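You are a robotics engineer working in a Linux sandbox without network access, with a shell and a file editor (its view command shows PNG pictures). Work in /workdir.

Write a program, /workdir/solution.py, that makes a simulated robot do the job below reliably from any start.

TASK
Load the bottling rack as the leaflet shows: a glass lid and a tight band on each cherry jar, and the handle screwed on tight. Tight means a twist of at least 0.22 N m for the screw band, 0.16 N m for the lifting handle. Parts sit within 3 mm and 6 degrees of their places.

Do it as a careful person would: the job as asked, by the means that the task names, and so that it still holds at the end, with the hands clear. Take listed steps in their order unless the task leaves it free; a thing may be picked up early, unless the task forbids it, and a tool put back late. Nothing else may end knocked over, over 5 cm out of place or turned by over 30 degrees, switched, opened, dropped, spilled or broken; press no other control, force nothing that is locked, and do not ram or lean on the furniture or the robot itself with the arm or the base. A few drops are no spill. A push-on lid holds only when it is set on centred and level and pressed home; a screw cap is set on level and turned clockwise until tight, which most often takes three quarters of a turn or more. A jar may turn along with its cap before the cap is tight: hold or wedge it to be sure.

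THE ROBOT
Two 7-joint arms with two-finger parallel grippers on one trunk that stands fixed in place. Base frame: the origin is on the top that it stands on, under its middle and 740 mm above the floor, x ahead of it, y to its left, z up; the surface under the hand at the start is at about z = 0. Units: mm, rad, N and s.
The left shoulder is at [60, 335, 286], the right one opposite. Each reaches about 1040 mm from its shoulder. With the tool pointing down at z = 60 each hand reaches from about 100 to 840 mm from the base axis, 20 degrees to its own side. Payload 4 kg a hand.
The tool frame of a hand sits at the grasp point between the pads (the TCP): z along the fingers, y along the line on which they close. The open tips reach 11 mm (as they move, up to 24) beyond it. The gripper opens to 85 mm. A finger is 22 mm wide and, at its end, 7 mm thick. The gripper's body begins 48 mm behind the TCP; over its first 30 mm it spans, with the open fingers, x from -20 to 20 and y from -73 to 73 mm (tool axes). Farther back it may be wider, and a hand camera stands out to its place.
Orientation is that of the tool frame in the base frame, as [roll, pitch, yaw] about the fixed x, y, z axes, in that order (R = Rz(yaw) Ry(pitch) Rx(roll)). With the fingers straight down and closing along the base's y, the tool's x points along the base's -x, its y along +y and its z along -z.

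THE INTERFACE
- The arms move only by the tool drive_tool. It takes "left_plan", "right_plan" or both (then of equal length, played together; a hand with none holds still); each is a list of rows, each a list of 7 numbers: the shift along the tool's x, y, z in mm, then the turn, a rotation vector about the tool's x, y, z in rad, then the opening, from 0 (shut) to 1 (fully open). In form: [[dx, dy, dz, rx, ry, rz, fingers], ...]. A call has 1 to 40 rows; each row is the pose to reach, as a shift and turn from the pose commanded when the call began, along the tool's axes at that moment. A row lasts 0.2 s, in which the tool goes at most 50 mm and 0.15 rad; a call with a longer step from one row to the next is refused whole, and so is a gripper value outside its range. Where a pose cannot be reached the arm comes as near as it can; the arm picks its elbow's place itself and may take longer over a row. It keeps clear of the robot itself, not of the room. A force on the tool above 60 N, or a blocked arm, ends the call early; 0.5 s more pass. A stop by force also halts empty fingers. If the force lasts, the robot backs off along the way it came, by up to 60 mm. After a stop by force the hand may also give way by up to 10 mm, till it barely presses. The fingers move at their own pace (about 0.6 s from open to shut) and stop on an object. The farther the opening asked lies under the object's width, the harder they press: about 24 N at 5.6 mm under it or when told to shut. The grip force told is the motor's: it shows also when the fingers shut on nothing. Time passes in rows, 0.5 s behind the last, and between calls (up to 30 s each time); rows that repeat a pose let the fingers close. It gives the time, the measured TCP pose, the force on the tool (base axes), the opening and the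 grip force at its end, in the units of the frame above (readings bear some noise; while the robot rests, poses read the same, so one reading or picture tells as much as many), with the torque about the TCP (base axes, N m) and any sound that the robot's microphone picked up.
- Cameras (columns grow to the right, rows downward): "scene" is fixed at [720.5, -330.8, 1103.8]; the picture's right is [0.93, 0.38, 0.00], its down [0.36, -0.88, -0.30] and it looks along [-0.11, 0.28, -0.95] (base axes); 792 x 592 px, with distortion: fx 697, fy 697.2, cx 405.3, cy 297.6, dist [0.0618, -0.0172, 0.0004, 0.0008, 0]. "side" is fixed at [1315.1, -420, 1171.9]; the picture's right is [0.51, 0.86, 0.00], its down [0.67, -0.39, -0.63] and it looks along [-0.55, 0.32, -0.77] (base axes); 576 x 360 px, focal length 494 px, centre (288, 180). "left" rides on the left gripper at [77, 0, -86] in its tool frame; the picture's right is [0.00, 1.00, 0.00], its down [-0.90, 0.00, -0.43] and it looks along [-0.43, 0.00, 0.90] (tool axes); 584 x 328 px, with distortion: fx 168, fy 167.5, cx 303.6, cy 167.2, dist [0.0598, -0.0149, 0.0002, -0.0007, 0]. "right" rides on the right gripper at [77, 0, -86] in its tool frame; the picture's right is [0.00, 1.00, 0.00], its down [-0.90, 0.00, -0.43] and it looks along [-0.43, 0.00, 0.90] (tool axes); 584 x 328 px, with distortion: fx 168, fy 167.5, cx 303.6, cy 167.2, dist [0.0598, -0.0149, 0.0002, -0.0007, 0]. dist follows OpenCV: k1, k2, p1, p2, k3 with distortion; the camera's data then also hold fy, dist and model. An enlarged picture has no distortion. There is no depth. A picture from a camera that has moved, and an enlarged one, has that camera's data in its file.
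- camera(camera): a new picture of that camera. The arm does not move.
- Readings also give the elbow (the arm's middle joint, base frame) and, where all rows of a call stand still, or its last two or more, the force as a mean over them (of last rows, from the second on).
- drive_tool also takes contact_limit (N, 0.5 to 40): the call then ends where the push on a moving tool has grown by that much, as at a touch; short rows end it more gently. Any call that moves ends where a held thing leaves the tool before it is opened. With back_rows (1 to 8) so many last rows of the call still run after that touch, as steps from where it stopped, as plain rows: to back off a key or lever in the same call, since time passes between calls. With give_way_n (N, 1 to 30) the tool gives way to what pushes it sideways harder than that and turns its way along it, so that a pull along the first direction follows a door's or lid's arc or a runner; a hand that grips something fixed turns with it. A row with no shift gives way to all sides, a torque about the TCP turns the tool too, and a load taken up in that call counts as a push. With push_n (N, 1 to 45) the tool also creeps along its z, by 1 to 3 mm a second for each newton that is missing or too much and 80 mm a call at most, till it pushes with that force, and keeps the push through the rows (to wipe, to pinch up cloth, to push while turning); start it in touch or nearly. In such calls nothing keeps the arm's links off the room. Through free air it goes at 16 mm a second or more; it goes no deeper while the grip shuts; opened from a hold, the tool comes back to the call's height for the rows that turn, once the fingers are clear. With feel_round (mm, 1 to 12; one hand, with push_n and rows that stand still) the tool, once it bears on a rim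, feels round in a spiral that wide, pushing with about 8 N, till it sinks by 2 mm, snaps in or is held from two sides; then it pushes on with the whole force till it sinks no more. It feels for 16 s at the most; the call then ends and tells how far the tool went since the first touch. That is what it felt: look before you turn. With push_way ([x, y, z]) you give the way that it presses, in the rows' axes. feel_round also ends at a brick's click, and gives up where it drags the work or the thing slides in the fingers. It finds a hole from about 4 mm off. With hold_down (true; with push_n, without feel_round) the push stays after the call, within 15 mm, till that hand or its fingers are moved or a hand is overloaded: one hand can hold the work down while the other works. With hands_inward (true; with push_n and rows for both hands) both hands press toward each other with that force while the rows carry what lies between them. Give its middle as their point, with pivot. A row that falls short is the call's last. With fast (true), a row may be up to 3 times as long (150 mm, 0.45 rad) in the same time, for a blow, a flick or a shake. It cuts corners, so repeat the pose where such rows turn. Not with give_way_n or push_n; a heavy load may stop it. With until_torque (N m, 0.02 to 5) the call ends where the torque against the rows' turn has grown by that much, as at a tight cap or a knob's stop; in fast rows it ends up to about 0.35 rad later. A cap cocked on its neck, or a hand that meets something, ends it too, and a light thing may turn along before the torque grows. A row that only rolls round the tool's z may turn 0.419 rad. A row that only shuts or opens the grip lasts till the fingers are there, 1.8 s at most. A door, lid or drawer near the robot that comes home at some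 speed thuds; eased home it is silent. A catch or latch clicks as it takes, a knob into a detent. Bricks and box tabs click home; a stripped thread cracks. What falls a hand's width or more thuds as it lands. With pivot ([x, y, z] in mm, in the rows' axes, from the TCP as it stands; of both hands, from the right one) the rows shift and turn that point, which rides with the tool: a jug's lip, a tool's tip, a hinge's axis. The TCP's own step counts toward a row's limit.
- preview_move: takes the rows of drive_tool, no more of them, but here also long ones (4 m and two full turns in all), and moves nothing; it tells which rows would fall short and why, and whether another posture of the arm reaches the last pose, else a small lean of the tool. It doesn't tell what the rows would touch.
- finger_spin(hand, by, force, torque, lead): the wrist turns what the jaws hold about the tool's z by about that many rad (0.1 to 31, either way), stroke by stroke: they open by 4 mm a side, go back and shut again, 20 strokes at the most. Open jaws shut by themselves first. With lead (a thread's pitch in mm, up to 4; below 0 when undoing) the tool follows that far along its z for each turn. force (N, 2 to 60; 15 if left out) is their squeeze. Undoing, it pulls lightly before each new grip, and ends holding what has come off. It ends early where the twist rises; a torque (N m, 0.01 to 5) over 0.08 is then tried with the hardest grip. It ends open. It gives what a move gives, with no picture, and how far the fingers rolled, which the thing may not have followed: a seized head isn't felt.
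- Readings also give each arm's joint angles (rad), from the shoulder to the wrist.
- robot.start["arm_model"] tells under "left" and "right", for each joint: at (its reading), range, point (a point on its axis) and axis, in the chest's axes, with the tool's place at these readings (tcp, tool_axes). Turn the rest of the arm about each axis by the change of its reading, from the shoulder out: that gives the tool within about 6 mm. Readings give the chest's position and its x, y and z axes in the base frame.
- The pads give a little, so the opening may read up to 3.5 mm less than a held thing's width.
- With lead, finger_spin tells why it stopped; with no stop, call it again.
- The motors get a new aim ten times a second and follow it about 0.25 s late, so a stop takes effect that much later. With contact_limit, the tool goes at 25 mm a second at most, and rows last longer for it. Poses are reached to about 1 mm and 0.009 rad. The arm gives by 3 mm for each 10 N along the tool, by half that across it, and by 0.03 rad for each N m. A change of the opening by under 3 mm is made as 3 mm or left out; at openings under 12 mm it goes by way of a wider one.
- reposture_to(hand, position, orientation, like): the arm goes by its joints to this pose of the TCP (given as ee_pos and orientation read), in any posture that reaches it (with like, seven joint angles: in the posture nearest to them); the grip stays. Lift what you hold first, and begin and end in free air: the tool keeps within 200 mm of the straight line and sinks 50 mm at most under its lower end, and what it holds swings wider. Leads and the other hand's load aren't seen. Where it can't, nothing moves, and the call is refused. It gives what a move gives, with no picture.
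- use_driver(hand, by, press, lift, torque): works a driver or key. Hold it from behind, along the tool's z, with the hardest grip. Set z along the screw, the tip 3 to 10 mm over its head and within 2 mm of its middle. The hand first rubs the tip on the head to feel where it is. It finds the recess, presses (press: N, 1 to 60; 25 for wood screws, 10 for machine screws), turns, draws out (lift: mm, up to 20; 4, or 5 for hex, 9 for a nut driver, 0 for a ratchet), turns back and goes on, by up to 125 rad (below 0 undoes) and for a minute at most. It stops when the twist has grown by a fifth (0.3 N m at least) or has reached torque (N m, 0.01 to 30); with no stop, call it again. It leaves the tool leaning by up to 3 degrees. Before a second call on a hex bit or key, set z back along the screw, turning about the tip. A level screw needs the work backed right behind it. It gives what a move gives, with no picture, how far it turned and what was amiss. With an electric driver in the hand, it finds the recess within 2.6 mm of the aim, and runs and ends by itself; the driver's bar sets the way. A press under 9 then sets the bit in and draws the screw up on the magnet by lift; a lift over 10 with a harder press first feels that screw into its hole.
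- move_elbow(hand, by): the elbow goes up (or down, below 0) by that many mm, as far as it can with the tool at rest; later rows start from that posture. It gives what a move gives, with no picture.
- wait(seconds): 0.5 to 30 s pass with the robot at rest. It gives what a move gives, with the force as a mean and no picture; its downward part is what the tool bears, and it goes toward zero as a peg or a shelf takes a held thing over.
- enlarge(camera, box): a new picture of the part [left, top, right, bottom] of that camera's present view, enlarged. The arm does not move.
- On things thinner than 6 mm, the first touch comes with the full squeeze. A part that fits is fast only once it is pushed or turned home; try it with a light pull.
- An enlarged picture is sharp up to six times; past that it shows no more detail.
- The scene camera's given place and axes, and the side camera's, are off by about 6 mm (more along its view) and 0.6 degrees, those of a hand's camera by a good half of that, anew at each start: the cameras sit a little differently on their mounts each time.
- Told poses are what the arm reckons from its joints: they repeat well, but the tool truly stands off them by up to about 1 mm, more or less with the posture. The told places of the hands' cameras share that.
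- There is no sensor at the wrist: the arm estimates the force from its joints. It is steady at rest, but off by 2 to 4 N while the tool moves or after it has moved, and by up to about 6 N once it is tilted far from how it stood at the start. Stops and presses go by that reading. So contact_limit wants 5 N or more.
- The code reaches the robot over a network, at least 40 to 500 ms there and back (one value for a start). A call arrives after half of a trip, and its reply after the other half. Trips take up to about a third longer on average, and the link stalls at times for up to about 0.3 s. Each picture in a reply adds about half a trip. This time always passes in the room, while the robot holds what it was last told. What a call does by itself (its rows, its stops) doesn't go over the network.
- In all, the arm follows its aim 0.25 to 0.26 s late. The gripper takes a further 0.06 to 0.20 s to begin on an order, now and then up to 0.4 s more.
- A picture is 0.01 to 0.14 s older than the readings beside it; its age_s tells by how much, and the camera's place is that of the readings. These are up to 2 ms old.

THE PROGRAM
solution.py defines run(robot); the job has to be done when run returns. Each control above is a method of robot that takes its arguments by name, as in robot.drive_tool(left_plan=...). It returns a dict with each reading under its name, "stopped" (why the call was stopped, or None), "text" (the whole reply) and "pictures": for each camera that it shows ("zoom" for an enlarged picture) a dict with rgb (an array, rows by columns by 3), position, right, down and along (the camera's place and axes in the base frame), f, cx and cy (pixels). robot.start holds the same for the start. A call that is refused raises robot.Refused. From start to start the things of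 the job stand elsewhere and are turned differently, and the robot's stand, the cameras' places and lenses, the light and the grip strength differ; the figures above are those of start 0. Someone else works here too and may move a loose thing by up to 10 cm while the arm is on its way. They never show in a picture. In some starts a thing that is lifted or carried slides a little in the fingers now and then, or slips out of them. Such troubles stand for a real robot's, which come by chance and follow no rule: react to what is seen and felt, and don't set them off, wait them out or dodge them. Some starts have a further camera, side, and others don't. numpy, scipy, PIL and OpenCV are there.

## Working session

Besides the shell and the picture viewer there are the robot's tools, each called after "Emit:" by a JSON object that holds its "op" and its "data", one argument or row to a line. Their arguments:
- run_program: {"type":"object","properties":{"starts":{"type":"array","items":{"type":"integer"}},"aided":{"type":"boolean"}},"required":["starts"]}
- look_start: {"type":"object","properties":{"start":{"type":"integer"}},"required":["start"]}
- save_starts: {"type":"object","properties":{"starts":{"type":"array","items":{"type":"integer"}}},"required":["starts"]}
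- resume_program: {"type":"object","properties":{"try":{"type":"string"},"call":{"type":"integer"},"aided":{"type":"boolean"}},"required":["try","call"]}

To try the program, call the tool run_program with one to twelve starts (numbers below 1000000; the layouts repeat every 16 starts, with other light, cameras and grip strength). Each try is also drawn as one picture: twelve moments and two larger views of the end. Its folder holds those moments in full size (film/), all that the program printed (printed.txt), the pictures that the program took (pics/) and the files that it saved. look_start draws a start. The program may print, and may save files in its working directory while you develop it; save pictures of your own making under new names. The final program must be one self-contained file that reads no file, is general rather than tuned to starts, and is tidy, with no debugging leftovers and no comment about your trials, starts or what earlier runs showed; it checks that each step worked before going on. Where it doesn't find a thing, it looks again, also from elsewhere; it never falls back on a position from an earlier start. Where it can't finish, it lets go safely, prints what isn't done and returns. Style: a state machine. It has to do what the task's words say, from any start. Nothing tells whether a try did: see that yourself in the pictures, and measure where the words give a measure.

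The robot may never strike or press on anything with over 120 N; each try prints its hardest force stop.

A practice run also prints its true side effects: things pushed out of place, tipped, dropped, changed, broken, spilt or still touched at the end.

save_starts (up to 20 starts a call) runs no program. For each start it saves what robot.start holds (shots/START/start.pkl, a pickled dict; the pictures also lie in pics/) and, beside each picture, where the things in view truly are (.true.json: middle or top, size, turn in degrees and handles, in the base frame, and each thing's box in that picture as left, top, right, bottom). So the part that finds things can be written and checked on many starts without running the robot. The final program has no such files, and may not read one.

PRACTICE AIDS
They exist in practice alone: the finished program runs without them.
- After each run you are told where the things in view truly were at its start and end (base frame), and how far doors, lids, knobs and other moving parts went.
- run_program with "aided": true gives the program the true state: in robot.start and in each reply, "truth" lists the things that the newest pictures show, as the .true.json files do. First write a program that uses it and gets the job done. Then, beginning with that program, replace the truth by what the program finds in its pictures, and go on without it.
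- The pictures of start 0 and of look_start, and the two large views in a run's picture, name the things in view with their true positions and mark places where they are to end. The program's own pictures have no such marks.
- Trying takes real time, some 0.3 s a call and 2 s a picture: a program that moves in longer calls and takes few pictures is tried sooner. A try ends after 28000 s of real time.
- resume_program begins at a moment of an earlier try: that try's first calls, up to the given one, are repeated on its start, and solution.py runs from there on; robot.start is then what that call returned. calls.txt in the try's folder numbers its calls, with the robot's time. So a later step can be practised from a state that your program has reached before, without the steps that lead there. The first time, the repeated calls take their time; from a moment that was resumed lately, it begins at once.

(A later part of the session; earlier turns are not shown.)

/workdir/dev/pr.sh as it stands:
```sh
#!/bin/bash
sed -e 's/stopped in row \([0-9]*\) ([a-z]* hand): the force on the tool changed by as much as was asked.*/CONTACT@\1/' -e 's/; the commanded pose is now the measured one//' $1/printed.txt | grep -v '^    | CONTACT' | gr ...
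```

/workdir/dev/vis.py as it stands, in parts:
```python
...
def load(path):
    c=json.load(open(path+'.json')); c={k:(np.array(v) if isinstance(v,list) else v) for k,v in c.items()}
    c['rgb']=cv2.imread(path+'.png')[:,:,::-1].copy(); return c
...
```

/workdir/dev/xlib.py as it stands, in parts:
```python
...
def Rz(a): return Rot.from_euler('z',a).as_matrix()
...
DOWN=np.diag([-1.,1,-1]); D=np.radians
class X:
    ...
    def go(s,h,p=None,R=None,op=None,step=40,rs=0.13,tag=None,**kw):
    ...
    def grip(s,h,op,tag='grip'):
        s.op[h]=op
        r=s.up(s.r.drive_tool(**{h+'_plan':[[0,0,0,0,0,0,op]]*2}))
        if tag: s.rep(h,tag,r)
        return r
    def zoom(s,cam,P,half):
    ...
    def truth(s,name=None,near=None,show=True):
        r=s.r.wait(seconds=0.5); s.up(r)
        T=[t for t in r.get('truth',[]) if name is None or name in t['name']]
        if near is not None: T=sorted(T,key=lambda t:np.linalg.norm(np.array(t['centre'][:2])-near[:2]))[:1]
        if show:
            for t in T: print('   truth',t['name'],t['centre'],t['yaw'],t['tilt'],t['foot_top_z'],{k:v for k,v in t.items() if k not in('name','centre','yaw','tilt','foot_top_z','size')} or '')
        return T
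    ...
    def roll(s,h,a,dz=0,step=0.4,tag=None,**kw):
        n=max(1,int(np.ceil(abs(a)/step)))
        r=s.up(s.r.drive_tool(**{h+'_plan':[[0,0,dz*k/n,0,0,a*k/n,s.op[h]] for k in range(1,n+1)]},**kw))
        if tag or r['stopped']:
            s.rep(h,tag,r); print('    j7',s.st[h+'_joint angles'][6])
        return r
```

```bash
cd /workdir/dev; cat > iktest.py <<'E'
import json,pickle,numpy as np
from scipy.spatial.transform import Rotation as Rot
np.set_printoptions(precision=2,suppress=True,linewidth=150)
st=pickle.load(open('../shots/10/start.pkl','rb')); L=json.load(open('../runs/007_start10/log.json'))
def fk(m,q):
    R=np.eye(3); t=np.array(st['chest position']); A=[];P=[]
    for a,p,d in zip(np.array(m['axis']),np.array(m['point']),q-np.array(m['at'])):
        A.append(R@a);P.append(R@p+t); Q=Rot.from_rotvec(a*d).as_matrix(); t=t+R@(p-Q@p); R=R@Q
    return R@m['tcp']+t,R@np.array(m['tool_axes']).T,np.array(A),np.array(P)
def step(m,q,p,R,W):
    lim=np.array(m['range'])
    for it in range(20):
        p0,R0,A,P=fk(m,q); e=np.r_[(p-p0)/1000,Rot.from_matrix(R@R0.T).as_rotvec()*0.3]
        if np.linalg.norm(e)<2e-4: break
        J=np.vstack([np.cross(A,p0-P).T/1000,A.T*0.3])*W
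        q=np.clip(q+W*(J.T@np.linalg.solve(J@J.T+1e-4*np.eye(6),e)),lim[:,0],lim[:,1])
    return q
for W in [np.ones(7)]:
  prev={h:np.array(st[h+'_joint angles']) for h in('left','right')}
  for l in L:
    m=st['arm_model'][l['h']]; q=prev[l['h']]; prev[l['h']]=np.array(l['q'])
    p0,R0,_,_=fk(m,q); w=Rot.from_matrix(R0.T@np.array(l['R'])).as_rotvec()
    for k in range(1,l['n']+1): q=step(m,q,p0+(l['p']-p0)*k/l['n'],R0@Rot.from_rotvec(w*k/l['n']).as_matrix(),W)
    if 'short' not in l['pv']: print(l['h'][0],l['p'],q-l['q'],'fk err %.1f'%np.linalg.norm(fk(m,np.array(l['q']))[0]-l['got']))
E
python3 iktest.py | awk 'NR%2==1'
```

```text
l [300.0, 450.0, 300.0] [ 2.62 -0.84  3.02  0.05 -0.31 -0.17  0.23] fk err 0.3
l [430.0, 0.0, 170.0] [ 0.02 -0.01  0.03 -0.   -0.02 -0.01  0.02] fk err 0.5
l [240.0, -84.0, 170.0] [ 0.01 -0.01  0.02  0.   -0.02 -0.    0.02] fk err 0.3
l [130.0, -84.0, 170.0] [ 0.   -0.   -0.    0.    0.01  0.   -0.01] fk err 0.6
l [107.0, 71.0, 170.0] [ 0.01  0.    0.02 -0.   -0.    0.    0.  ] fk err 0.5
l [266.0, 264.0, 170.0] [-0.02  0.   -0.03  0.    0.01 -0.01 -0.01] fk err 0.3
l [266.0, 520.0, 170.0] [ 0.01 -0.01  0.   -0.01  0.    0.01 -0.01] fk err 0.4
l [300.0, 450.0, 300.0] [-0.  0. -0.  0.  0. -0.  0.] fk err 0.3
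r [430.0, 0.0, 170.0] [ 0.03 -0.02  0.06  0.   -0.04 -0.03  0.03] fk err 0.8
r [240.0, -84.0, 170.0] [ 0.01  0.    0.02 -0.01 -0.01  0.01  0.02] fk err 0.4
r [130.0, -84.0, 170.0] [-0.01  0.   -0.01  0.    0.   -0.01  0.01] fk err 0.5
r [107.0, 71.0, 170.0] [ 0.01 -0.01  0.02 -0.   -0.02 -0.    0.02] fk err 0.4
r [266.0, -264.0, 170.0] [-0.   -0.02  0.02 -0.   -0.   -0.02  0.02] fk err 0.5
r [266.0, -520.0, 170.0] [ 0.13  0.19 -0.18  0.    0.01  0.25 -0.17] fk err 0.3
r [668.0, -24.0, 170.0] [ 0.    0.01 -0.04 -0.    0.04  0.01 -0.  ] fk err 0.3
r [430.0, 0.0, 170.0] [ 0.    0.    0.   -0.01 -0.01  0.01  0.01] fk err 0.5
r [430.0, 0.0, 170.0] [ 0.01 -0.    0.01  0.   -0.01 -0.    0.01] fk err 0.5
r [300.0, 60.0, 170.0] [-0.02 -0.   -0.02  0.    0.01 -0.   -0.01] fk err 0.4
r [300.0, -450.0, 300.0] [-0.   -0.    0.    0.    0.   -0.01  0.01] fk err 0.3
```

```bash
cd /workdir/dev; cat >> xlib.py <<'E'
import builtins
_LOG=[]
def print(*a):
    if not _LOG: _LOG.append(open('log.txt','w'))
    builtins.print(*a,file=_LOG[0],flush=True)
E
sed -i 's#\$1/printed.txt#$1/log.txt#' pr.sh
cat > e5.py <<'E'
def run(robot):
    x=X(robot); x.r0=robot.start['pictures']; h='right'; C=[430,-44]
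    def tr(name,near=None):
        T=x.truth(name,near,False)[0]; K=[t for t in x.st['truth'] if t['name']=='bottling rack'][0]
        print('   ',name,T['centre'],'yaw',T['yaw'],'tilt',T['tilt'],'rack',K['centre'],K['yaw'],'| tool yaw %.1f'%np.degrees(x.st[h+'_orientation'][2]),'z',x.st[h+'_ee_pos'][2],'Tz',x.st[h+'_ft_torque'][2],'F',x.st[h+'_wrist_force'])
    x.go('left',[400,330,330])
    x.go(h,[580,71,190],DOWN,op=0.5); x.zoom(h,[580,71,80],90); x.go(h,[580,71,132],step=15); x.grip(h,0); x.go(h,[580,71,170],step=10,tag='up')
    x.zoom('scene',[580,71,50],70); x.zoom(h,[580,71,90],70)
    x.go(h,[*C,162],Rz(D(-25))@DOWN); x.go(h,[*C,160],tag='above')
    x.go(h,[*C,130],step=2,contact_limit=8,tag='put'); tr('handle')
    x.roll(h,-0.44); tr('handle')
    def stroke(a,n):
        for k in range(n):
            r=x.roll(h,a,step=0.25,tag='turn',until_torque=0.2,push_n=5); tr('handle')
            if r['stopped']: return True
    for i in range(6):
        if stroke(np.pi/2,2): break
        x.grip(h,1.0,None); x.roll(h,-np.pi); x.grip(h,0,None); tr('handle')
    for k in range(10):
        r=x.roll(h,0.05); tr('handle')
        for l in r['text'].split('\n'):
            if 'sound' in l or 'heard' in l: print(l)
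    x.grip(h,0.6); tr('handle')
E
cat xlib.py e5.py > ../solution.py
```

```text
(no output)
```

Emit:
{"op": "run_program", "data": {
  "starts": [26,42,58,74,90,106],
  "aided": true
}}

```text
start 26: the program ran to its end; ended at 47 s after 38 calls; force stops 0; side effects: none; picture: runs/008_start26/film.png
truly, at the start (base frame, mm): bottling rack middle [430.0, -44.0, 22.0], turned 0.0 degrees; cherry jar middle [149.0, 95.0, 46.0], turned 159.0 degrees; glass seal lid middle [313.0, 87.0, 17.0], turned 110.0 degrees; cherry jar middle [266.0, 9.0, 46.0], turned -25.0 degrees; glass seal lid middle [467.0, -166.0, 17.0], turned 154.0 degrees; cherry jar middle [130.0, -84.0, 46.0], turned 0.0 degrees; glass seal lid middle [691.0, 99.0, 17.0], turned 107.0 degrees; cherry jar middle [240.0, -84.0, 46.0], turned 0.0 degrees; glass seal lid middle [668.0, -24.0, 17.0], turned 0.0 degrees; screw band middle [668.0, -119.0, 21.0], turned 0.0 degrees; screw band middle [756.0, 71.0, 21.0], turned 0.0 degrees; screw band middle [756.0, -24.0, 21.0], turned 0.0 degrees; screw band middle [756.0, -119.0, 21.0], turned 0.0 degrees; lifting handle middle [580.0, 71.0, 70.0], turned 0.0 degrees; bottling board middle [430.0, -24.0, 11.0], turned 0.0 degrees
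truly, at the end (base frame, mm): bottling rack middle [430.0, -43.0, 22.0], turned 21.0 degrees; cherry jar middle [149.0, 95.0, 46.0], turned 159.0 degrees; glass seal lid middle [313.0, 87.0, 17.0], turned 110.0 degrees; cherry jar middle [266.0, 9.0, 46.0], turned -25.0 degrees; glass seal lid middle [467.0, -166.0, 17.0], turned 154.0 degrees; cherry jar middle [130.0, -84.0, 46.0], turned 0.0 degrees; glass seal lid middle [691.0, 99.0, 17.0], turned 107.0 degrees; cherry jar middle [240.0, -84.0, 46.0], turned 0.0 degrees; glass seal lid middle [668.0, -24.0, 17.0], turned 0.0 degrees; screw band middle [668.0, -119.0, 21.0], turned 0.0 degrees; screw band middle [756.0, 71.0, 21.0], turned 0.0 degrees; screw band middle [756.0, -24.0, 21.0], turned 0.0 degrees; screw band middle [756.0, -119.0, 21.0], turned 0.0 degrees; lifting handle middle [430.0, -43.0, 87.0], turned -44.0 degrees; bottling board middle [430.0, -24.0, 11.0], turned 0.0 degrees

start 42: the program ran to its end; ended at 53 s after 40 calls; force stops 0; side effects: none; picture: runs/008_start42/film.png
truly, at the start (base frame, mm): bottling rack middle [430.0, -44.0, 22.0], turned 0.0 degrees; cherry jar middle [149.0, 95.0, 46.0], turned 159.0 degrees; glass seal lid middle [313.0, 87.0, 17.0], turned 110.0 degrees; cherry jar middle [266.0, 9.0, 46.0], turned -25.0 degrees; glass seal lid middle [467.0, -166.0, 17.0], turned 154.0 degrees; cherry jar middle [130.0, -84.0, 46.0], turned 0.0 degrees; glass seal lid middle [691.0, 99.0, 17.0], turned 107.0 degrees; cherry jar middle [240.0, -84.0, 46.0], turned 0.0 degrees; glass seal lid middle [668.0, -24.0, 17.0], turned 0.0 degrees; screw band middle [668.0, -119.0, 21.0], turned 0.0 degrees; screw band middle [756.0,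 71.0, 21.0], turned 0.0 degrees; screw band middle [756.0, -24.0, 21.0], turned 0.0 degrees; screw band middle [756.0, -119.0, 21.0], turned 0.0 degrees; lifting handle middle [580.0, 71.0, 70.0], turned 0.0 degrees; bottling board middle [430.0, -24.0, 11.0], turned 0.0 degrees; bottling rack leaflet middle [837.0, 251.0, 133.0], turned -2.0 degrees
truly, at the end (base frame, mm): bottling rack middle [429.0, -43.0, 22.0], turned 19.0 degrees; cherry jar middle [149.0, 95.0, 46.0], turned 159.0 degrees; glass seal lid middle [313.0, 87.0, 17.0], turned 110.0 degrees; cherry jar middle [266.0, 9.0, 46.0], turned -25.0 degrees; glass seal lid middle [467.0, -166.0, 17.0], turned 154.0 degrees; cherry jar middle [130.0, -84.0, 46.0], turned 0.0 degrees; glass seal lid middle [691.0, 99.0, 17.0], turned 107.0 degrees; cherry jar middle [240.0, -84.0, 46.0], turned 0.0 degrees; glass seal lid middle [668.0, -24.0, 17.0], turned 0.0 degrees; screw band middle [668.0, -119.0, 21.0], turned 0.0 degrees; screw band middle [756.0, 71.0, 21.0], turned 0.0 degrees; screw band middle [756.0, -24.0, 21.0], turned 0.0 degrees; screw band middle [756.0, -119.0, 21.0], turned 0.0 degrees; lifting handle middle [429.0, -43.0, 87.0], turned -131.0 degrees; bottling board middle [430.0, -24.0, 11.0], turned 0.0 degrees

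start 58: the program ran to its end; ended at 156 s after 78 calls; force stops 0; side effects: none; picture: runs/008_start58/film.png
truly, at the start (base frame, mm): bottling rack middle [430.0, -44.0, 22.0], turned 0.0 degrees; cherry jar middle [149.0, 95.0, 46.0], turned 159.0 degrees; glass seal lid middle [313.0, 87.0, 17.0], turned 110.0 degrees; cherry jar middle [266.0, 9.0, 46.0], turned -25.0 degrees; glass seal lid middle [467.0, -166.0, 17.0], turned 154.0 degrees; cherry jar middle [130.0, -84.0, 46.0], turned 0.0 degrees; glass seal lid middle [691.0, 99.0, 17.0], turned 107.0 degrees; cherry jar middle [240.0, -84.0, 46.0], turned 0.0 degrees; glass seal lid middle [668.0, -24.0, 17.0], turned 0.0 degrees; screw band middle [668.0, -119.0, 21.0], turned 0.0 degrees; screw band middle [756.0, 71.0, 21.0], turned 0.0 degrees; screw band middle [756.0, -24.0, 21.0], turned 0.0 degrees; screw band middle [756.0, -119.0, 21.0], turned 0.0 degrees; lifting handle middle [580.0, 71.0, 70.0], turned 0.0 degrees; bottling board middle [430.0, -24.0, 11.0], turned 0.0 degrees
truly, at the end (base frame, mm): bottling rack middle [431.0, -44.0, 22.0], turned 20.0 degrees; cherry jar middle [149.0, 95.0, 46.0], turned 159.0 degrees; glass seal lid middle [313.0, 87.0, 17.0], turned 110.0 degrees; cherry jar middle [266.0, 9.0, 46.0], turned -25.0 degrees; glass seal lid middle [467.0, -166.0, 17.0], turned 154.0 degrees; cherry jar middle [130.0, -84.0, 46.0], turned 0.0 degrees; glass seal lid middle [691.0, 99.0, 17.0], turned 107.0 degrees; cherry jar middle [240.0, -84.0, 46.0], turned 0.0 degrees; glass seal lid middle [668.0, -24.0, 17.0], turned 0.0 degrees; screw band middle [668.0, -119.0, 21.0], turned 0.0 degrees; screw band middle [756.0, 71.0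, 21.0], turned 0.0 degrees; screw band middle [756.0, -24.0, 21.0], turned 0.0 degrees; screw band middle [756.0, -119.0, 21.0], turned 0.0 degrees; lifting handle middle [431.0, -44.0, 84.0], turned 107.0 degrees; bottling board middle [430.0, -24.0, 11.0], turned 0.0 degrees

start 74: the program ran to its end; ended at 144 s after 84 calls; force stops 0; side effects: none; picture: runs/008_start74/film.png
truly, at the start (base frame, mm): bottling rack middle [430.0, -44.0, 22.0], turned 0.0 degrees; cherry jar middle [149.0, 95.0, 46.0], turned 159.0 degrees; glass seal lid middle [313.0, 87.0, 17.0], turned 110.0 degrees; cherry jar middle [266.0, 9.0, 46.0], turned -25.0 degrees; glass seal lid middle [467.0, -166.0, 17.0], turned 154.0 degrees; cherry jar middle [130.0, -84.0, 46.0], turned 0.0 degrees; glass seal lid middle [691.0, 99.0, 17.0], turned 107.0 degrees; cherry jar middle [240.0, -84.0, 46.0], turned 0.0 degrees; glass seal lid middle [668.0, -24.0, 17.0], turned 0.0 degrees; screw band middle [668.0, -119.0, 21.0], turned 0.0 degrees; screw band middle [756.0, 71.0, 21.0], turned 0.0 degrees; screw band middle [756.0, -24.0, 21.0], turned 0.0 degrees; screw band middle [756.0, -119.0, 21.0], turned 0.0 degrees; lifting handle middle [580.0, 71.0, 70.0], turned 0.0 degrees; bottling board middle [430.0, -24.0, 11.0], turned 0.0 degrees
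truly, at the end (base frame, mm): bottling rack middle [429.0, -45.0, 22.0], turned 13.0 degrees; cherry jar middle [149.0, 95.0, 46.0], turned 159.0 degrees; glass seal lid middle [313.0, 87.0, 17.0], turned 110.0 degrees; cherry jar middle [266.0, 9.0, 46.0], turned -25.0 degrees; glass seal lid middle [467.0, -166.0, 17.0], turned 154.0 degrees; cherry jar middle [130.0, -84.0, 46.0], turned 0.0 degrees; glass seal lid middle [691.0, 100.0, 17.0], turned 107.0 degrees; cherry jar middle [240.0, -84.0, 46.0], turned 0.0 degrees; glass seal lid middle [668.0, -23.0, 17.0], turned 0.0 degrees; screw band middle [668.0, -118.0, 21.0], turned 0.0 degrees; screw band middle [756.0, 72.0, 21.0], turned 0.0 degrees; screw band middle [756.0, -23.0, 21.0], turned 0.0 degrees; screw band middle [756.0, -118.0, 21.0], turned 0.0 degrees; lifting handle middle [429.0, -45.0, 83.0], turned -28.0 degrees; bottling board middle [430.0, -24.0, 11.0], turned 0.0 degrees

start 90: the program ran to its end; ended at 46 s after 40 calls; force stops 0; side effects: none; picture: runs/008_start90/film.png
truly, at the start (base frame, mm): bottling rack middle [430.0, -44.0, 22.0], turned 0.0 degrees; cherry jar middle [149.0, 95.0, 46.0], turned 159.0 degrees; glass seal lid middle [313.0, 87.0, 17.0], turned 110.0 degrees; cherry jar middle [266.0, 9.0, 46.0], turned -25.0 degrees; glass seal lid middle [467.0, -166.0, 17.0], turned 154.0 degrees; cherry jar middle [130.0, -84.0, 46.0], turned 0.0 degrees; glass seal lid middle [691.0, 99.0, 17.0], turned 107.0 degrees; cherry jar middle [240.0, -84.0, 46.0], turned 0.0 degrees; glass seal lid middle [668.0, -24.0, 17.0], turned 0.0 degrees; screw band middle [668.0, -119.0, 21.0], turned 0.0 degrees; screw band middle [756.0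, 71.0, 21.0], turned 0.0 degrees; screw band middle [756.0, -24.0, 21.0], turned 0.0 degrees; screw band middle [756.0, -119.0, 21.0], turned 0.0 degrees; lifting handle middle [580.0, 71.0, 70.0], turned 0.0 degrees; bottling board middle [430.0, -24.0, 11.0], turned 0.0 degrees
truly, at the end (base frame, mm): bottling rack middle [430.0, -44.0, 22.0], turned 10.0 degrees; cherry jar middle [149.0, 95.0, 46.0], turned 159.0 degrees; glass seal lid middle [313.0, 87.0, 17.0], turned 110.0 degrees; cherry jar middle [266.0, 9.0, 46.0], turned -25.0 degrees; glass seal lid middle [467.0, -166.0, 17.0], turned 154.0 degrees; cherry jar middle [130.0, -84.0, 46.0], turned 0.0 degrees; glass seal lid middle [691.0, 99.0, 17.0], turned 107.0 degrees; cherry jar middle [240.0, -84.0, 46.0], turned 0.0 degrees; glass seal lid middle [668.0, -24.0, 17.0], turned 0.0 degrees; screw band middle [668.0, -119.0, 21.0], turned 0.0 degrees; screw band middle [756.0, 71.0, 21.0], turned 0.0 degrees; screw band middle [756.0, -24.0, 21.0], turned 0.0 degrees; screw band middle [756.0, -119.0, 21.0], turned 0.0 degrees; lifting handle middle [430.0, -44.0, 87.0], turned -165.0 degrees; bottling board middle [430.0, -24.0, 11.0], turned 0.0 degrees

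start 106: the program ran to its end; ended at 45 s after 38 calls; force stops 0; side effects: none; picture: runs/008_start106/film.png
truly, at the start (base frame, mm): bottling rack middle [430.0, -44.0, 22.0], turned 0.0 degrees; cherry jar middle [149.0, 95.0, 46.0], turned 159.0 degrees; glass seal lid middle [313.0, 87.0, 17.0], turned 110.0 degrees; cherry jar middle [266.0, 9.0, 46.0], turned -25.0 degrees; glass seal lid middle [467.0, -166.0, 17.0], turned 154.0 degrees; cherry jar middle [130.0, -84.0, 46.0], turned 0.0 degrees; glass seal lid middle [691.0, 99.0, 17.0], turned 107.0 degrees; cherry jar middle [240.0, -84.0, 46.0], turned 0.0 degrees; glass seal lid middle [668.0, -24.0, 17.0], turned 0.0 degrees; screw band middle [668.0, -119.0, 21.0], turned 0.0 degrees; screw band middle [756.0, 71.0, 21.0], turned 0.0 degrees; screw band middle [756.0, -24.0, 21.0], turned 0.0 degrees; screw band middle [756.0, -119.0, 21.0], turned 0.0 degrees; lifting handle middle [580.0, 71.0, 70.0], turned 0.0 degrees; bottling board middle [430.0, -24.0, 11.0], turned 0.0 degrees
truly, at the end (base frame, mm): bottling rack middle [430.0, -44.0, 22.0], turned 21.0 degrees; cherry jar middle [149.0, 95.0, 46.0], turned 159.0 degrees; glass seal lid middle [313.0, 87.0, 17.0], turned 110.0 degrees; cherry jar middle [266.0, 9.0, 46.0], turned -25.0 degrees; glass seal lid middle [467.0, -166.0, 17.0], turned 154.0 degrees; cherry jar middle [130.0, -84.0, 46.0], turned 0.0 degrees; glass seal lid middle [691.0, 99.0, 17.0], turned 107.0 degrees; cherry jar middle [240.0, -84.0, 46.0], turned 0.0 degrees; glass seal lid middle [668.0, -24.0, 17.0], turned 0.0 degrees; screw band middle [668.0, -119.0, 21.0], turned 0.0 degrees; screw band middle [756.0, 71.0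, 21.0], turned 0.0 degrees; screw band middle [756.0, -24.0, 21.0], turned 0.0 degrees; screw band middle [756.0, -119.0, 21.0], turned 0.0 degrees; lifting handle middle [430.0, -44.0, 87.0], turned -99.0 degrees; bottling board middle [430.0, -24.0, 11.0], turned 0.0 degrees
```

```bash
cd /workdir; stat -c '%n %y' runs/008_start*/log.txt | cut -c1-50; dev/pr.sh runs/008_start26 170 | head -14; dev/pr.sh runs/008_start58 170 | grep -v -E '^turn|j7' 
```

```text
runs/008_start106/log.txt 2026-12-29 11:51:57.2404
runs/008_start26/log.txt 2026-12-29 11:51:58.03454
runs/008_start42/log.txt 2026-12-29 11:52:13.87440
runs/008_start58/log.txt 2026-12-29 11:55:50.76596
runs/008_start74/log.txt 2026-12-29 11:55:09.76485
runs/008_start90/log.txt 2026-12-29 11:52:23.62235
grip t 8.1 right [580.2  70.7 132.9] [3.141, -0.002, 3.141] F [-1.6, -2.0, 0.7] T [0.24, -0.46, 0.06] w 17.6 g 39.6 stop None
up t 9.7 right [580.3  71.6 170.6] [3.141, -0.002, 3.141] F [-0.9, -0.6, -2.1] T [0.14, -0.06, -0.02] w 17.6 g 39.6 stop None
above t 13.2 right [430.8 -43.2 161. ] [3.142, 0.0, 2.704] F [-0.5, 0.8, 0.0] T [-0.3, -0.27, 0.2] w 17.6 g 39.7 stop None
put t 15.7 right [430.1 -44.1 149.7] [3.142, 0.0, 2.704] F [-0.9, -0.2, 1.1] T [-0.11, -0.17, 0.3] w 17.6 g 39.5 stop CONTACT@9
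    handle [430.0, -44.0, 87.0] yaw -25.0 tilt 0 rack [430.0, -44.0, 22.0] 0.0 | tool yaw 154.9 z 149.7 Tz 0.32 F [-0.7, -2.5, 1.2]
    handle [430.0, -43.0, 87.0] yaw -1.0 tilt 0 rack [430.0, -43.0, 22.0] 21.0 | tool yaw -179.8 z 149.6 Tz -0.7 F [-2.7, 0.1, 1.3]
turn t 20.8 right [430.6 -43.1 149.5] [-3.14, 0.003, 2.906] F [-0.7, -1.9, 0.2] T [0.18, -0.08, 0.24] w 17.6 g 39.6 stop stopped in row 3 (right hand): the torque grew by
    j7 1.85
    handle [430.0, -43.0, 87.0] yaw -15.0 tilt 0 rack [430.0, -43.0, 22.0] 21.0 | tool yaw 165.3 z 149.5 Tz 0.27 F [0.1, -0.7, 0.0]
    handle [430.0, -43.0, 87.0] yaw -18.0 tilt 0 rack [430.0, -43.0, 22.0] 21.0 | tool yaw 162.3 z 149.5 Tz 0.15 F [0.4, -1.1, 0.7]
    handle [430.0, -43.0, 87.0] yaw -21.0 tilt 0 rack [430.0, -43.0, 22.0] 21.0 | tool yaw 159.6 z 149.5 Tz 0.05 F [0.9, -0.4, 0.7]
    handle [430.0, -43.0, 87.0] yaw -23.0 tilt 0 rack [430.0, -43.0, 22.0] 21.0 | tool yaw 156.8 z 149.5 Tz 0.05 F [-0.1, -1.2, 1.7]
    handle [430.0, -43.0, 87.0] yaw -27.0 tilt 0 rack [430.0, -43.0, 22.0] 21.0 | tool yaw 153.6 z 149.5 Tz 0.03 F [-1.2, 0.3, 1.4]
    handle [430.0, -43.0, 87.0] yaw -29.0 tilt 0 rack [430.0, -43.0, 22.0] 21.0 | tool yaw 150.8 z 149.5 Tz 0.02 F [-1.3, 0.5, 0.7]
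grip t 9.2 right [579.2  71.2 133. ] [-3.142, 0.002, 3.14] F [0.2, 0.0, 0.2] T [-0.29, -0.12, -0.03] w 17.6 g 38.2 stop None
up t 11.0 right [580.7  70.6 170. ] [-3.142, 0.002, 3.14] F [-0.6, 0.9, -0.6] T [-0.36, -0.03, -0.2] w 17.6 g 37.4 stop None
above t 15.8 right [429.8 -43.8 159.7] [3.141, -0.005, 2.705] F [-0.1, -1.7, -0.8] T [0.05, -0.05, -0.07] w 17.6 g 37.9 stop None
put t 18.4 right [429.5 -43.4 150.3] [3.141, -0.004, 2.705] F [-2.1, -0.5, 0.0] T [-0.05, -0.39, 0.01] w 17.6 g 38.3 stop CONTACT@8
    handle [430.0, -44.0, 87.0] yaw -25.0 tilt 0 rack [430.0, -44.0, 22.0] 0.0 | tool yaw 155.0 z 150.3 Tz -0.04 F [-3.0, 1.6, -0.4]
    handle [431.0, -45.0, 87.0] yaw -2.0 tilt 0 rack [431.0, -45.0, 22.0] 20.0 | tool yaw 179.7 z 149.8 Tz -0.48 F [1.5, -0.2, -0.2]
    handle [431.0, -45.0, 87.0] yaw -89.0 tilt 0 rack [431.0, -45.0, 22.0] 20.0 | tool yaw 91.1 z 149.4 Tz 0.02 F [4.1, -1.6, 3.4]
    handle [431.0, -44.0, 87.0] yaw -179.0 tilt 0 rack [431.0, -45.0, 22.0] 20.0 | tool yaw 1.1 z 149.0 Tz 0.06 F [3.7, -4.4, 4.8]
    handle [431.0, -44.0, 87.0] yaw -180.0 tilt 0 rack [431.0, -45.0, 22.0] 20.0 | tool yaw -179.9 z 145.8 Tz 0.06 F [-1.8, -1.7, 0.2]
    handle [431.0, -44.0, 86.0] yaw 90.0 tilt 0 rack [431.0, -44.0, 22.0] 20.0 | tool yaw 90.2 z 145.4 Tz -0.05 F [0.3, -1.3, 4.6]
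    handle [431.0, -44.0, 86.0] yaw 0.0 tilt 0 rack [431.0, -44.0, 22.0] 20.0 | tool yaw 0.3 z 145.3 Tz -0.14 F [1.4, -2.6, 4.6]
    handle [431.0, -44.0, 86.0] yaw 0.0 tilt 0 rack [431.0, -44.0, 22.0] 20.0 | tool yaw -179.8 z 142.1 Tz -0.07 F [-1.3, -2.1, -1.1]
    handle [431.0, -44.0, 86.0] yaw -90.0 tilt 0 rack [431.0, -44.0, 22.0] 20.0 | tool yaw 90.0 z 141.8 Tz 0.07 F [0.2, -2.2, 5.4]
    handle [431.0, -44.0, 85.0] yaw -180.0 tilt 0 rack [431.0, -44.0, 22.0] 20.0 | tool yaw 0.3 z 141.2 Tz 0.07 F [2.4, -2.1, 4.8]
    handle [431.0, -44.0, 85.0] yaw -180.0 tilt 0 rack [431.0, -44.0, 22.0] 20.0 | tool yaw -179.8 z 138.1 Tz -0.08 F [-2.9, 0.0, 1.6]
    handle [431.0, -44.0, 85.0] yaw 90.0 tilt 0 rack [431.0, -44.0, 22.0] 20.0 | tool yaw 90.3 z 137.8 Tz 0.04 F [0.6, -1.5, 4.0]
    handle [431.0, -44.0, 85.0] yaw 0.0 tilt 0 rack [431.0, -44.0, 22.0] 20.0 | tool yaw -0.2 z 137.3 Tz 0.13 F [-0.5, -1.8, 5.5]
    handle [431.0, -44.0, 85.0] yaw 0.0 tilt 0 rack [431.0, -44.0, 22.0] 20.0 | tool yaw -179.9 z 134.5 Tz -0.1 F [-0.6, -2.9, 0.6]
    handle [431.0, -44.0, 84.0] yaw -90.0 tilt 0 rack [431.0, -44.0, 22.0] 20.0 | tool yaw 90.4 z 134.1 Tz 0.0 F [-0.8, -3.7, 4.1]
    handle [431.0, -44.0, 84.0] yaw -180.0 tilt 0 rack [431.0, -44.0, 22.0] 20.0 | tool yaw 0.3 z 133.6 Tz -0.01 F [0.5, -2.8, 3.6]
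    handle [431.0, -44.0, 84.0] yaw -180.0 tilt 0 rack [431.0, -44.0, 22.0] 20.0 | tool yaw -179.7 z 131.6 Tz -0.1 F [-1.1, -1.8, 0.5]
    handle [431.0, -44.0, 84.0] yaw 136.0 tilt 0 rack [431.0, -44.0, 22.0] 20.0 | tool yaw 135.7 z 131.4 Tz 0.05 F [-0.3, -0.6, -0.2]
    handle [431.0, -44.0, 84.0] yaw 133.0 tilt 0 rack [431.0, -44.0, 22.0] 20.0 | tool yaw 133.0 z 131.4 Tz 0.11 F [-1.2, -0.5, -1.0]
    handle [431.0, -44.0, 84.0] yaw 130.0 tilt 0 rack [431.0, -44.0, 22.0] 20.0 | tool yaw 129.9 z 131.4 Tz 0.1 F [-0.9, -1.4, 0.2]
    handle [431.0, -44.0, 84.0] yaw 127.0 tilt 0 rack [431.0, -44.0, 22.0] 20.0 | tool yaw 127.1 z 131.4 Tz -0.04 F [-1.5, -1.8, -0.2]
    handle [431.0, -44.0, 84.0] yaw 124.0 tilt 0 rack [431.0, -44.0, 22.0] 20.0 | tool yaw 124.4 z 131.4 Tz 0.02 F [-1.4, -1.0, -0.9]
    handle [431.0, -44.0, 84.0] yaw 121.0 tilt 0 rack [431.0, -44.0, 22.0] 20.0 | tool yaw 121.3 z 131.4 Tz 0.04 F [-1.5, -0.8, -0.7]
    handle [431.0, -44.0, 84.0] yaw 119.0 tilt 0 rack [431.0, -44.0, 22.0] 20.0 | tool yaw 118.6 z 131.4 Tz 0.06 F [-1.7, -1.2, 0.3]
    handle [431.0, -44.0, 84.0] yaw 116.0 tilt 0 rack [431.0, -44.0, 22.0] 20.0 | tool yaw 115.6 z 131.4 Tz 0.01 F [-1.4, -0.5, -0.6]
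    handle [431.0, -44.0, 84.0] yaw 113.0 tilt 0 rack [431.0, -44.0, 22.0] 20.0 | tool yaw 112.9 z 131.4 Tz 0.02 F [-0.7, -1.4, -0.4]
    handle [431.0, -44.0, 84.0] yaw 110.0 tilt 0 rack [431.0, -44.0, 22.0] 20.0 | tool yaw 110.2 z 131.4 Tz 0.01 F [-0.7, -0.4, -1.0]
    handle [431.0, -44.0, 84.0] yaw 107.0 tilt 0 rack [431.0, -44.0, 22.0] 20.0 | tool yaw 107.1 z 131.4 Tz -0.03 F [-0.1, -0.4, -0.9]
grip t 154.2 right [430.9 -43.6 131.4] [-3.14, -0.004, 1.869] F [-0.1, -0.5, -0.9] T [-0.1, 0.05, -0.03] w 50.8 g 0.0 stop None
    handle [431.0, -44.0, 84.0] yaw 107.0 tilt 0 rack [431.0, -44.0, 22.0] 20.0 | tool yaw 107.1 z 131.4 Tz -0.04 F [0.0, -0.5, -0.9]
```

```bash
cd /workdir/dev; cat > e6.py <<'E'
def run(robot):
    x=X(robot); x.r0=robot.start['pictures']; h='right'; C=[430,-44]; tot=[0]
    def tr(name,near=None):
        T=x.truth(name,near,False)[0]; K=[t for t in x.st['truth'] if t['name']=='bottling rack'][0]
        print('   ',name,T['centre'],'yaw',T['yaw'],'tilt',T['tilt'],'rack',K['centre'][:2],K['yaw'],'| tool %.1f'%np.degrees(x.st[h+'_orientation'][2]),'z',x.st[h+'_ee_pos'][2],'Tz',x.st[h+'_ft_torque'][2],'F',x.st[h+'_wrist_force'],'j7',x.st[h+'_joint angles'][6],'t',x.st['t'])
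    def snd(r):
        for l in r['text'].split('\n'):
            if not l.startswith(('t:','left','right','chest')): print('  >',l[:100])
    x.go('left',[400,330,330])
    def pick(P,z,R0=DOWN,op=0.85,zz=150):
        x.go(h,[*P,zz],R0,op=op); x.go(h,[*P,z]); x.grip(h,0,None); x.go(h,[*P,zz],step=25)
    def put(P,z0,z,R0=DOWN,lim=8,zz=150):
        x.go(h,[*P,zz],R0,step=40); x.go(h,[*P,z0],step=25); x.go(h,[*P,z0])
        x.go(h,[*P,z],step=3,contact_limit=lim,tag='put')
    for P,yaw,Q in [([240,-84],0,[474,-88]),([266,9],-25,[474,0]),([130,-84],0,[386,0]),([149,95],-21,[386,-88])]:
        pick(P,68,Rz(D(yaw))@DOWN,zz=170); put(Q,68+24,66,zz=170); x.grip(h,0.72,None); x.go(h,[*Q,170]); tr('jar',np.array(Q))
    Q=[386,-88]
    pick([467,-166],38,op=0.7); put(Q,38+69+12,38+69-6); x.grip(h,0.62,None); x.go(h,[*Q,150]); tr('lid',np.array(Q))
    R=Rz(D(20))@DOWN
    pick([668,-119],37); put(Q,37+88,37+55,R); tr('band',np.array(Q))
    def turn(a,step,lead,**kw):
        r=x.roll(h,a,dz=a/2/np.pi*lead,step=step,**kw); return r
    turn(2*np.pi,0.4,5); tr('band',np.array(Q)); x.grip(h,0.75,None); x.roll(h,-2*np.pi); x.grip(h,0,None); tr('band',np.array(Q))
    for k in range(3): turn(0.6,0.2,5); tr('band',np.array(Q))
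    for k in range(17):
        snd(turn(0.13,0.13,5)); tr('band',np.array(Q))
    x.grip(h,0.75,None); tr('band',np.array(Q)); x.go(h,[*Q,190]); x.roll(h,-3.6)
    pick([580,71],132,op=0.5,zz=235); x.zoom(h,[580,71,160],70); put(C,160,130,zz=235); x.roll(h,0.01); tr('handle')
    for k in range(3):
        turn(2*np.pi,0.4,1.25); tr('handle'); x.grip(h,1,None); x.roll(h,-2*np.pi); x.grip(h,0,None)
    stop=False
    for k in range(8):
        for j in range(2):
            r=turn(np.pi/2,0.1,1.25,until_torque=0.4); tr('handle')
            if r['stopped']: stop=True; break
        if stop: break
        x.grip(h,1,None); x.roll(h,-np.pi); x.grip(h,0,None)
    for k in range(8):
        snd(turn(0.07,0.07,1.25)); tr('handle')
    x.grip(h,0.6); tr('handle')
E
cat xlib.py e6.py > ../solution.py
```

```text
(no output)
```

Emit:
{"op": "run_program", "data": {
  "starts": [26,42,58],
  "aided": true
}}

```text
start 26: the program ran to its end; ended at 300 s after 175 calls; force stops 1, the hardest at 72 N; side effects: none; picture: runs/009_start26/film.png
truly, at the start (base frame, mm): bottling rack middle [430.0, -44.0, 22.0], turned 0.0 degrees; cherry jar middle [149.0, 95.0, 46.0], turned 159.0 degrees; glass seal lid middle [313.0, 87.0, 17.0], turned 110.0 degrees; cherry jar middle [266.0, 9.0, 46.0], turned -25.0 degrees; glass seal lid middle [467.0, -166.0, 17.0], turned 154.0 degrees; cherry jar middle [130.0, -84.0, 46.0], turned 0.0 degrees; glass seal lid middle [691.0, 99.0, 17.0], turned 107.0 degrees; cherry jar middle [240.0, -84.0, 46.0], turned 0.0 degrees; glass seal lid middle [668.0, -24.0, 17.0], turned 0.0 degrees; screw band middle [668.0, -119.0, 21.0], turned 0.0 degrees; screw band middle [756.0, 71.0, 21.0], turned 0.0 degrees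; screw band middle [756.0, -24.0, 21.0], turned 0.0 degrees; screw band middle [756.0, -119.0, 21.0], turned 0.0 degrees; lifting handle middle [580.0, 71.0, 70.0], turned 0.0 degrees; bottling board middle [430.0, -24.0, 11.0], turned 0.0 degrees
truly, at the end (base frame, mm): bottling rack middle [430.0, -43.0, 22.0], turned -19.0 degrees; cherry jar middle [143.0, 94.0, 46.0], turned 164.0 degrees; glass seal lid middle [313.0, 87.0, 17.0], turned 110.0 degrees; cherry jar middle [484.0, -15.0, 53.0], turned -18.0 degrees; glass seal lid middle [468.0, -178.0, 13.0], turned 150.0 degrees; cherry jar middle [429.0, 5.0, 69.0], turned -41.0 degrees; glass seal lid middle [691.0, 99.0, 17.0], turned 107.0 degrees; cherry jar middle [457.0, -98.0, 53.0], turned -19.0 degrees; glass seal lid middle [668.0, -24.0, 17.0], turned 0.0 degrees; screw band middle [374.0, -70.0, 39.0], turned -4.0 degrees; screw band middle [756.0, 71.0, 21.0], turned 0.0 degrees; screw band middle [756.0, -24.0, 21.0], turned 0.0 degrees; screw band middle [756.0, -119.0, 21.0], turned 0.0 degrees; lifting handle middle [430.0, -43.0, 82.0], turned -19.0 degrees; bottling board middle [430.0, -24.0, 11.0], turned 0.0 degrees

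start 42: the program ran to its end; ended at 317 s after 175 calls; force stops 0; side effects: none; picture: runs/009_start42/film.png
truly, at the start (base frame, mm): bottling rack middle [430.0, -44.0, 22.0], turned 0.0 degrees; cherry jar middle [149.0, 95.0, 46.0], turned 159.0 degrees; glass seal lid middle [313.0, 87.0, 17.0], turned 110.0 degrees; cherry jar middle [266.0, 9.0, 46.0], turned -25.0 degrees; glass seal lid middle [467.0, -166.0, 17.0], turned 154.0 degrees; cherry jar middle [130.0, -84.0, 46.0], turned 0.0 degrees; glass seal lid middle [691.0, 99.0, 17.0], turned 107.0 degrees; cherry jar middle [240.0, -84.0, 46.0], turned 0.0 degrees; glass seal lid middle [668.0, -24.0, 17.0], turned 0.0 degrees; screw band middle [668.0, -119.0, 21.0], turned 0.0 degrees; screw band middle [756.0, 71.0, 21.0], turned 0.0 degrees; screw band middle [756.0, -24.0, 21.0], turned 0.0 degrees; screw band middle [756.0, -119.0, 21.0], turned 0.0 degrees; lifting handle middle [580.0, 71.0, 70.0], turned 0.0 degrees; bottling board middle [430.0, -24.0, 11.0], turned 0.0 degrees; bottling rack leaflet middle [837.0, 251.0, 133.0], turned -2.0 degrees
truly, at the end (base frame, mm): bottling rack middle [429.0, -44.0, 22.0], turned -12.0 degrees; cherry jar middle [379.0, -78.0, 53.0], turned 168.0 degrees; glass seal lid middle [313.0, 87.0, 17.0], turned 110.0 degrees; cherry jar middle [480.0, -11.0, 53.0], turned -12.0 degrees; glass seal lid middle [379.0, -79.0, 90.0], turned 140.0 degrees; cherry jar middle [395.0, 6.0, 53.0], turned -12.0 degrees; glass seal lid middle [691.0, 99.0, 17.0], turned 107.0 degrees; cherry jar middle [261.0, -106.0, 46.0], turned -2.0 degrees; glass seal lid middle [668.0, -24.0, 17.0], turned 0.0 degrees; screw band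 middle [379.0, -78.0, 88.0], turned 180.0 degrees; screw band middle [756.0, 71.0, 21.0], turned 0.0 degrees; screw band middle [756.0, -24.0, 21.0], turned 0.0 degrees; screw band middle [756.0, -119.0, 21.0], turned 0.0 degrees; lifting handle middle [429.0, -44.0, 82.0], turned -12.0 degrees; bottling board middle [430.0, -24.0, 11.0], turned 0.0 degrees

start 58: the program ran to its end; ended at 348 s after 175 calls; force stops 0; side effects: none; picture: runs/009_start58/film.png
truly, at the start (base frame, mm): bottling rack middle [430.0, -44.0, 22.0], turned 0.0 degrees; cherry jar middle [149.0, 95.0, 46.0], turned 159.0 degrees; glass seal lid middle [313.0, 87.0, 17.0], turned 110.0 degrees; cherry jar middle [266.0, 9.0, 46.0], turned -25.0 degrees; glass seal lid middle [467.0, -166.0, 17.0], turned 154.0 degrees; cherry jar middle [130.0, -84.0, 46.0], turned 0.0 degrees; glass seal lid middle [691.0, 99.0, 17.0], turned 107.0 degrees; cherry jar middle [240.0, -84.0, 46.0], turned 0.0 degrees; glass seal lid middle [668.0, -24.0, 17.0], turned 0.0 degrees; screw band middle [668.0, -119.0, 21.0], turned 0.0 degrees; screw band middle [756.0, 71.0, 21.0], turned 0.0 degrees; screw band middle [756.0, -24.0, 21.0], turned 0.0 degrees; screw band middle [756.0, -119.0, 21.0], turned 0.0 degrees; lifting handle middle [580.0, 71.0, 70.0], turned 0.0 degrees; bottling board middle [430.0, -24.0, 11.0], turned 0.0 degrees
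truly, at the end (base frame, mm): bottling rack middle [430.0, -44.0, 22.0], turned -16.0 degrees; cherry jar middle [378.0, -74.0, 53.0], turned 164.0 degrees; glass seal lid middle [313.0, 87.0, 17.0], turned 110.0 degrees; cherry jar middle [483.0, -13.0, 53.0], turned -16.0 degrees; glass seal lid middle [467.0, -167.0, 17.0], turned 152.0 degrees; cherry jar middle [400.0, 10.0, 53.0], turned -15.0 degrees; glass seal lid middle [691.0, 99.0, 17.0], turned 107.0 degrees; cherry jar middle [461.0, -96.0, 53.0], turned -16.0 degrees; glass seal lid middle [668.0, -24.0, 17.0], turned 0.0 degrees; screw band middle [378.0, -74.0, 89.0], turned -173.0 degrees; screw band middle [756.0, 71.0, 21.0], turned 0.0 degrees; screw band middle [756.0, -24.0, 21.0], turned 0.0 degrees; screw band middle [756.0, -119.0, 21.0], turned 0.0 degrees; lifting handle middle [430.0, -44.0, 82.0], turned -15.0 degrees; bottling board middle [430.0, -24.0, 11.0], turned 0.0 degrees
```

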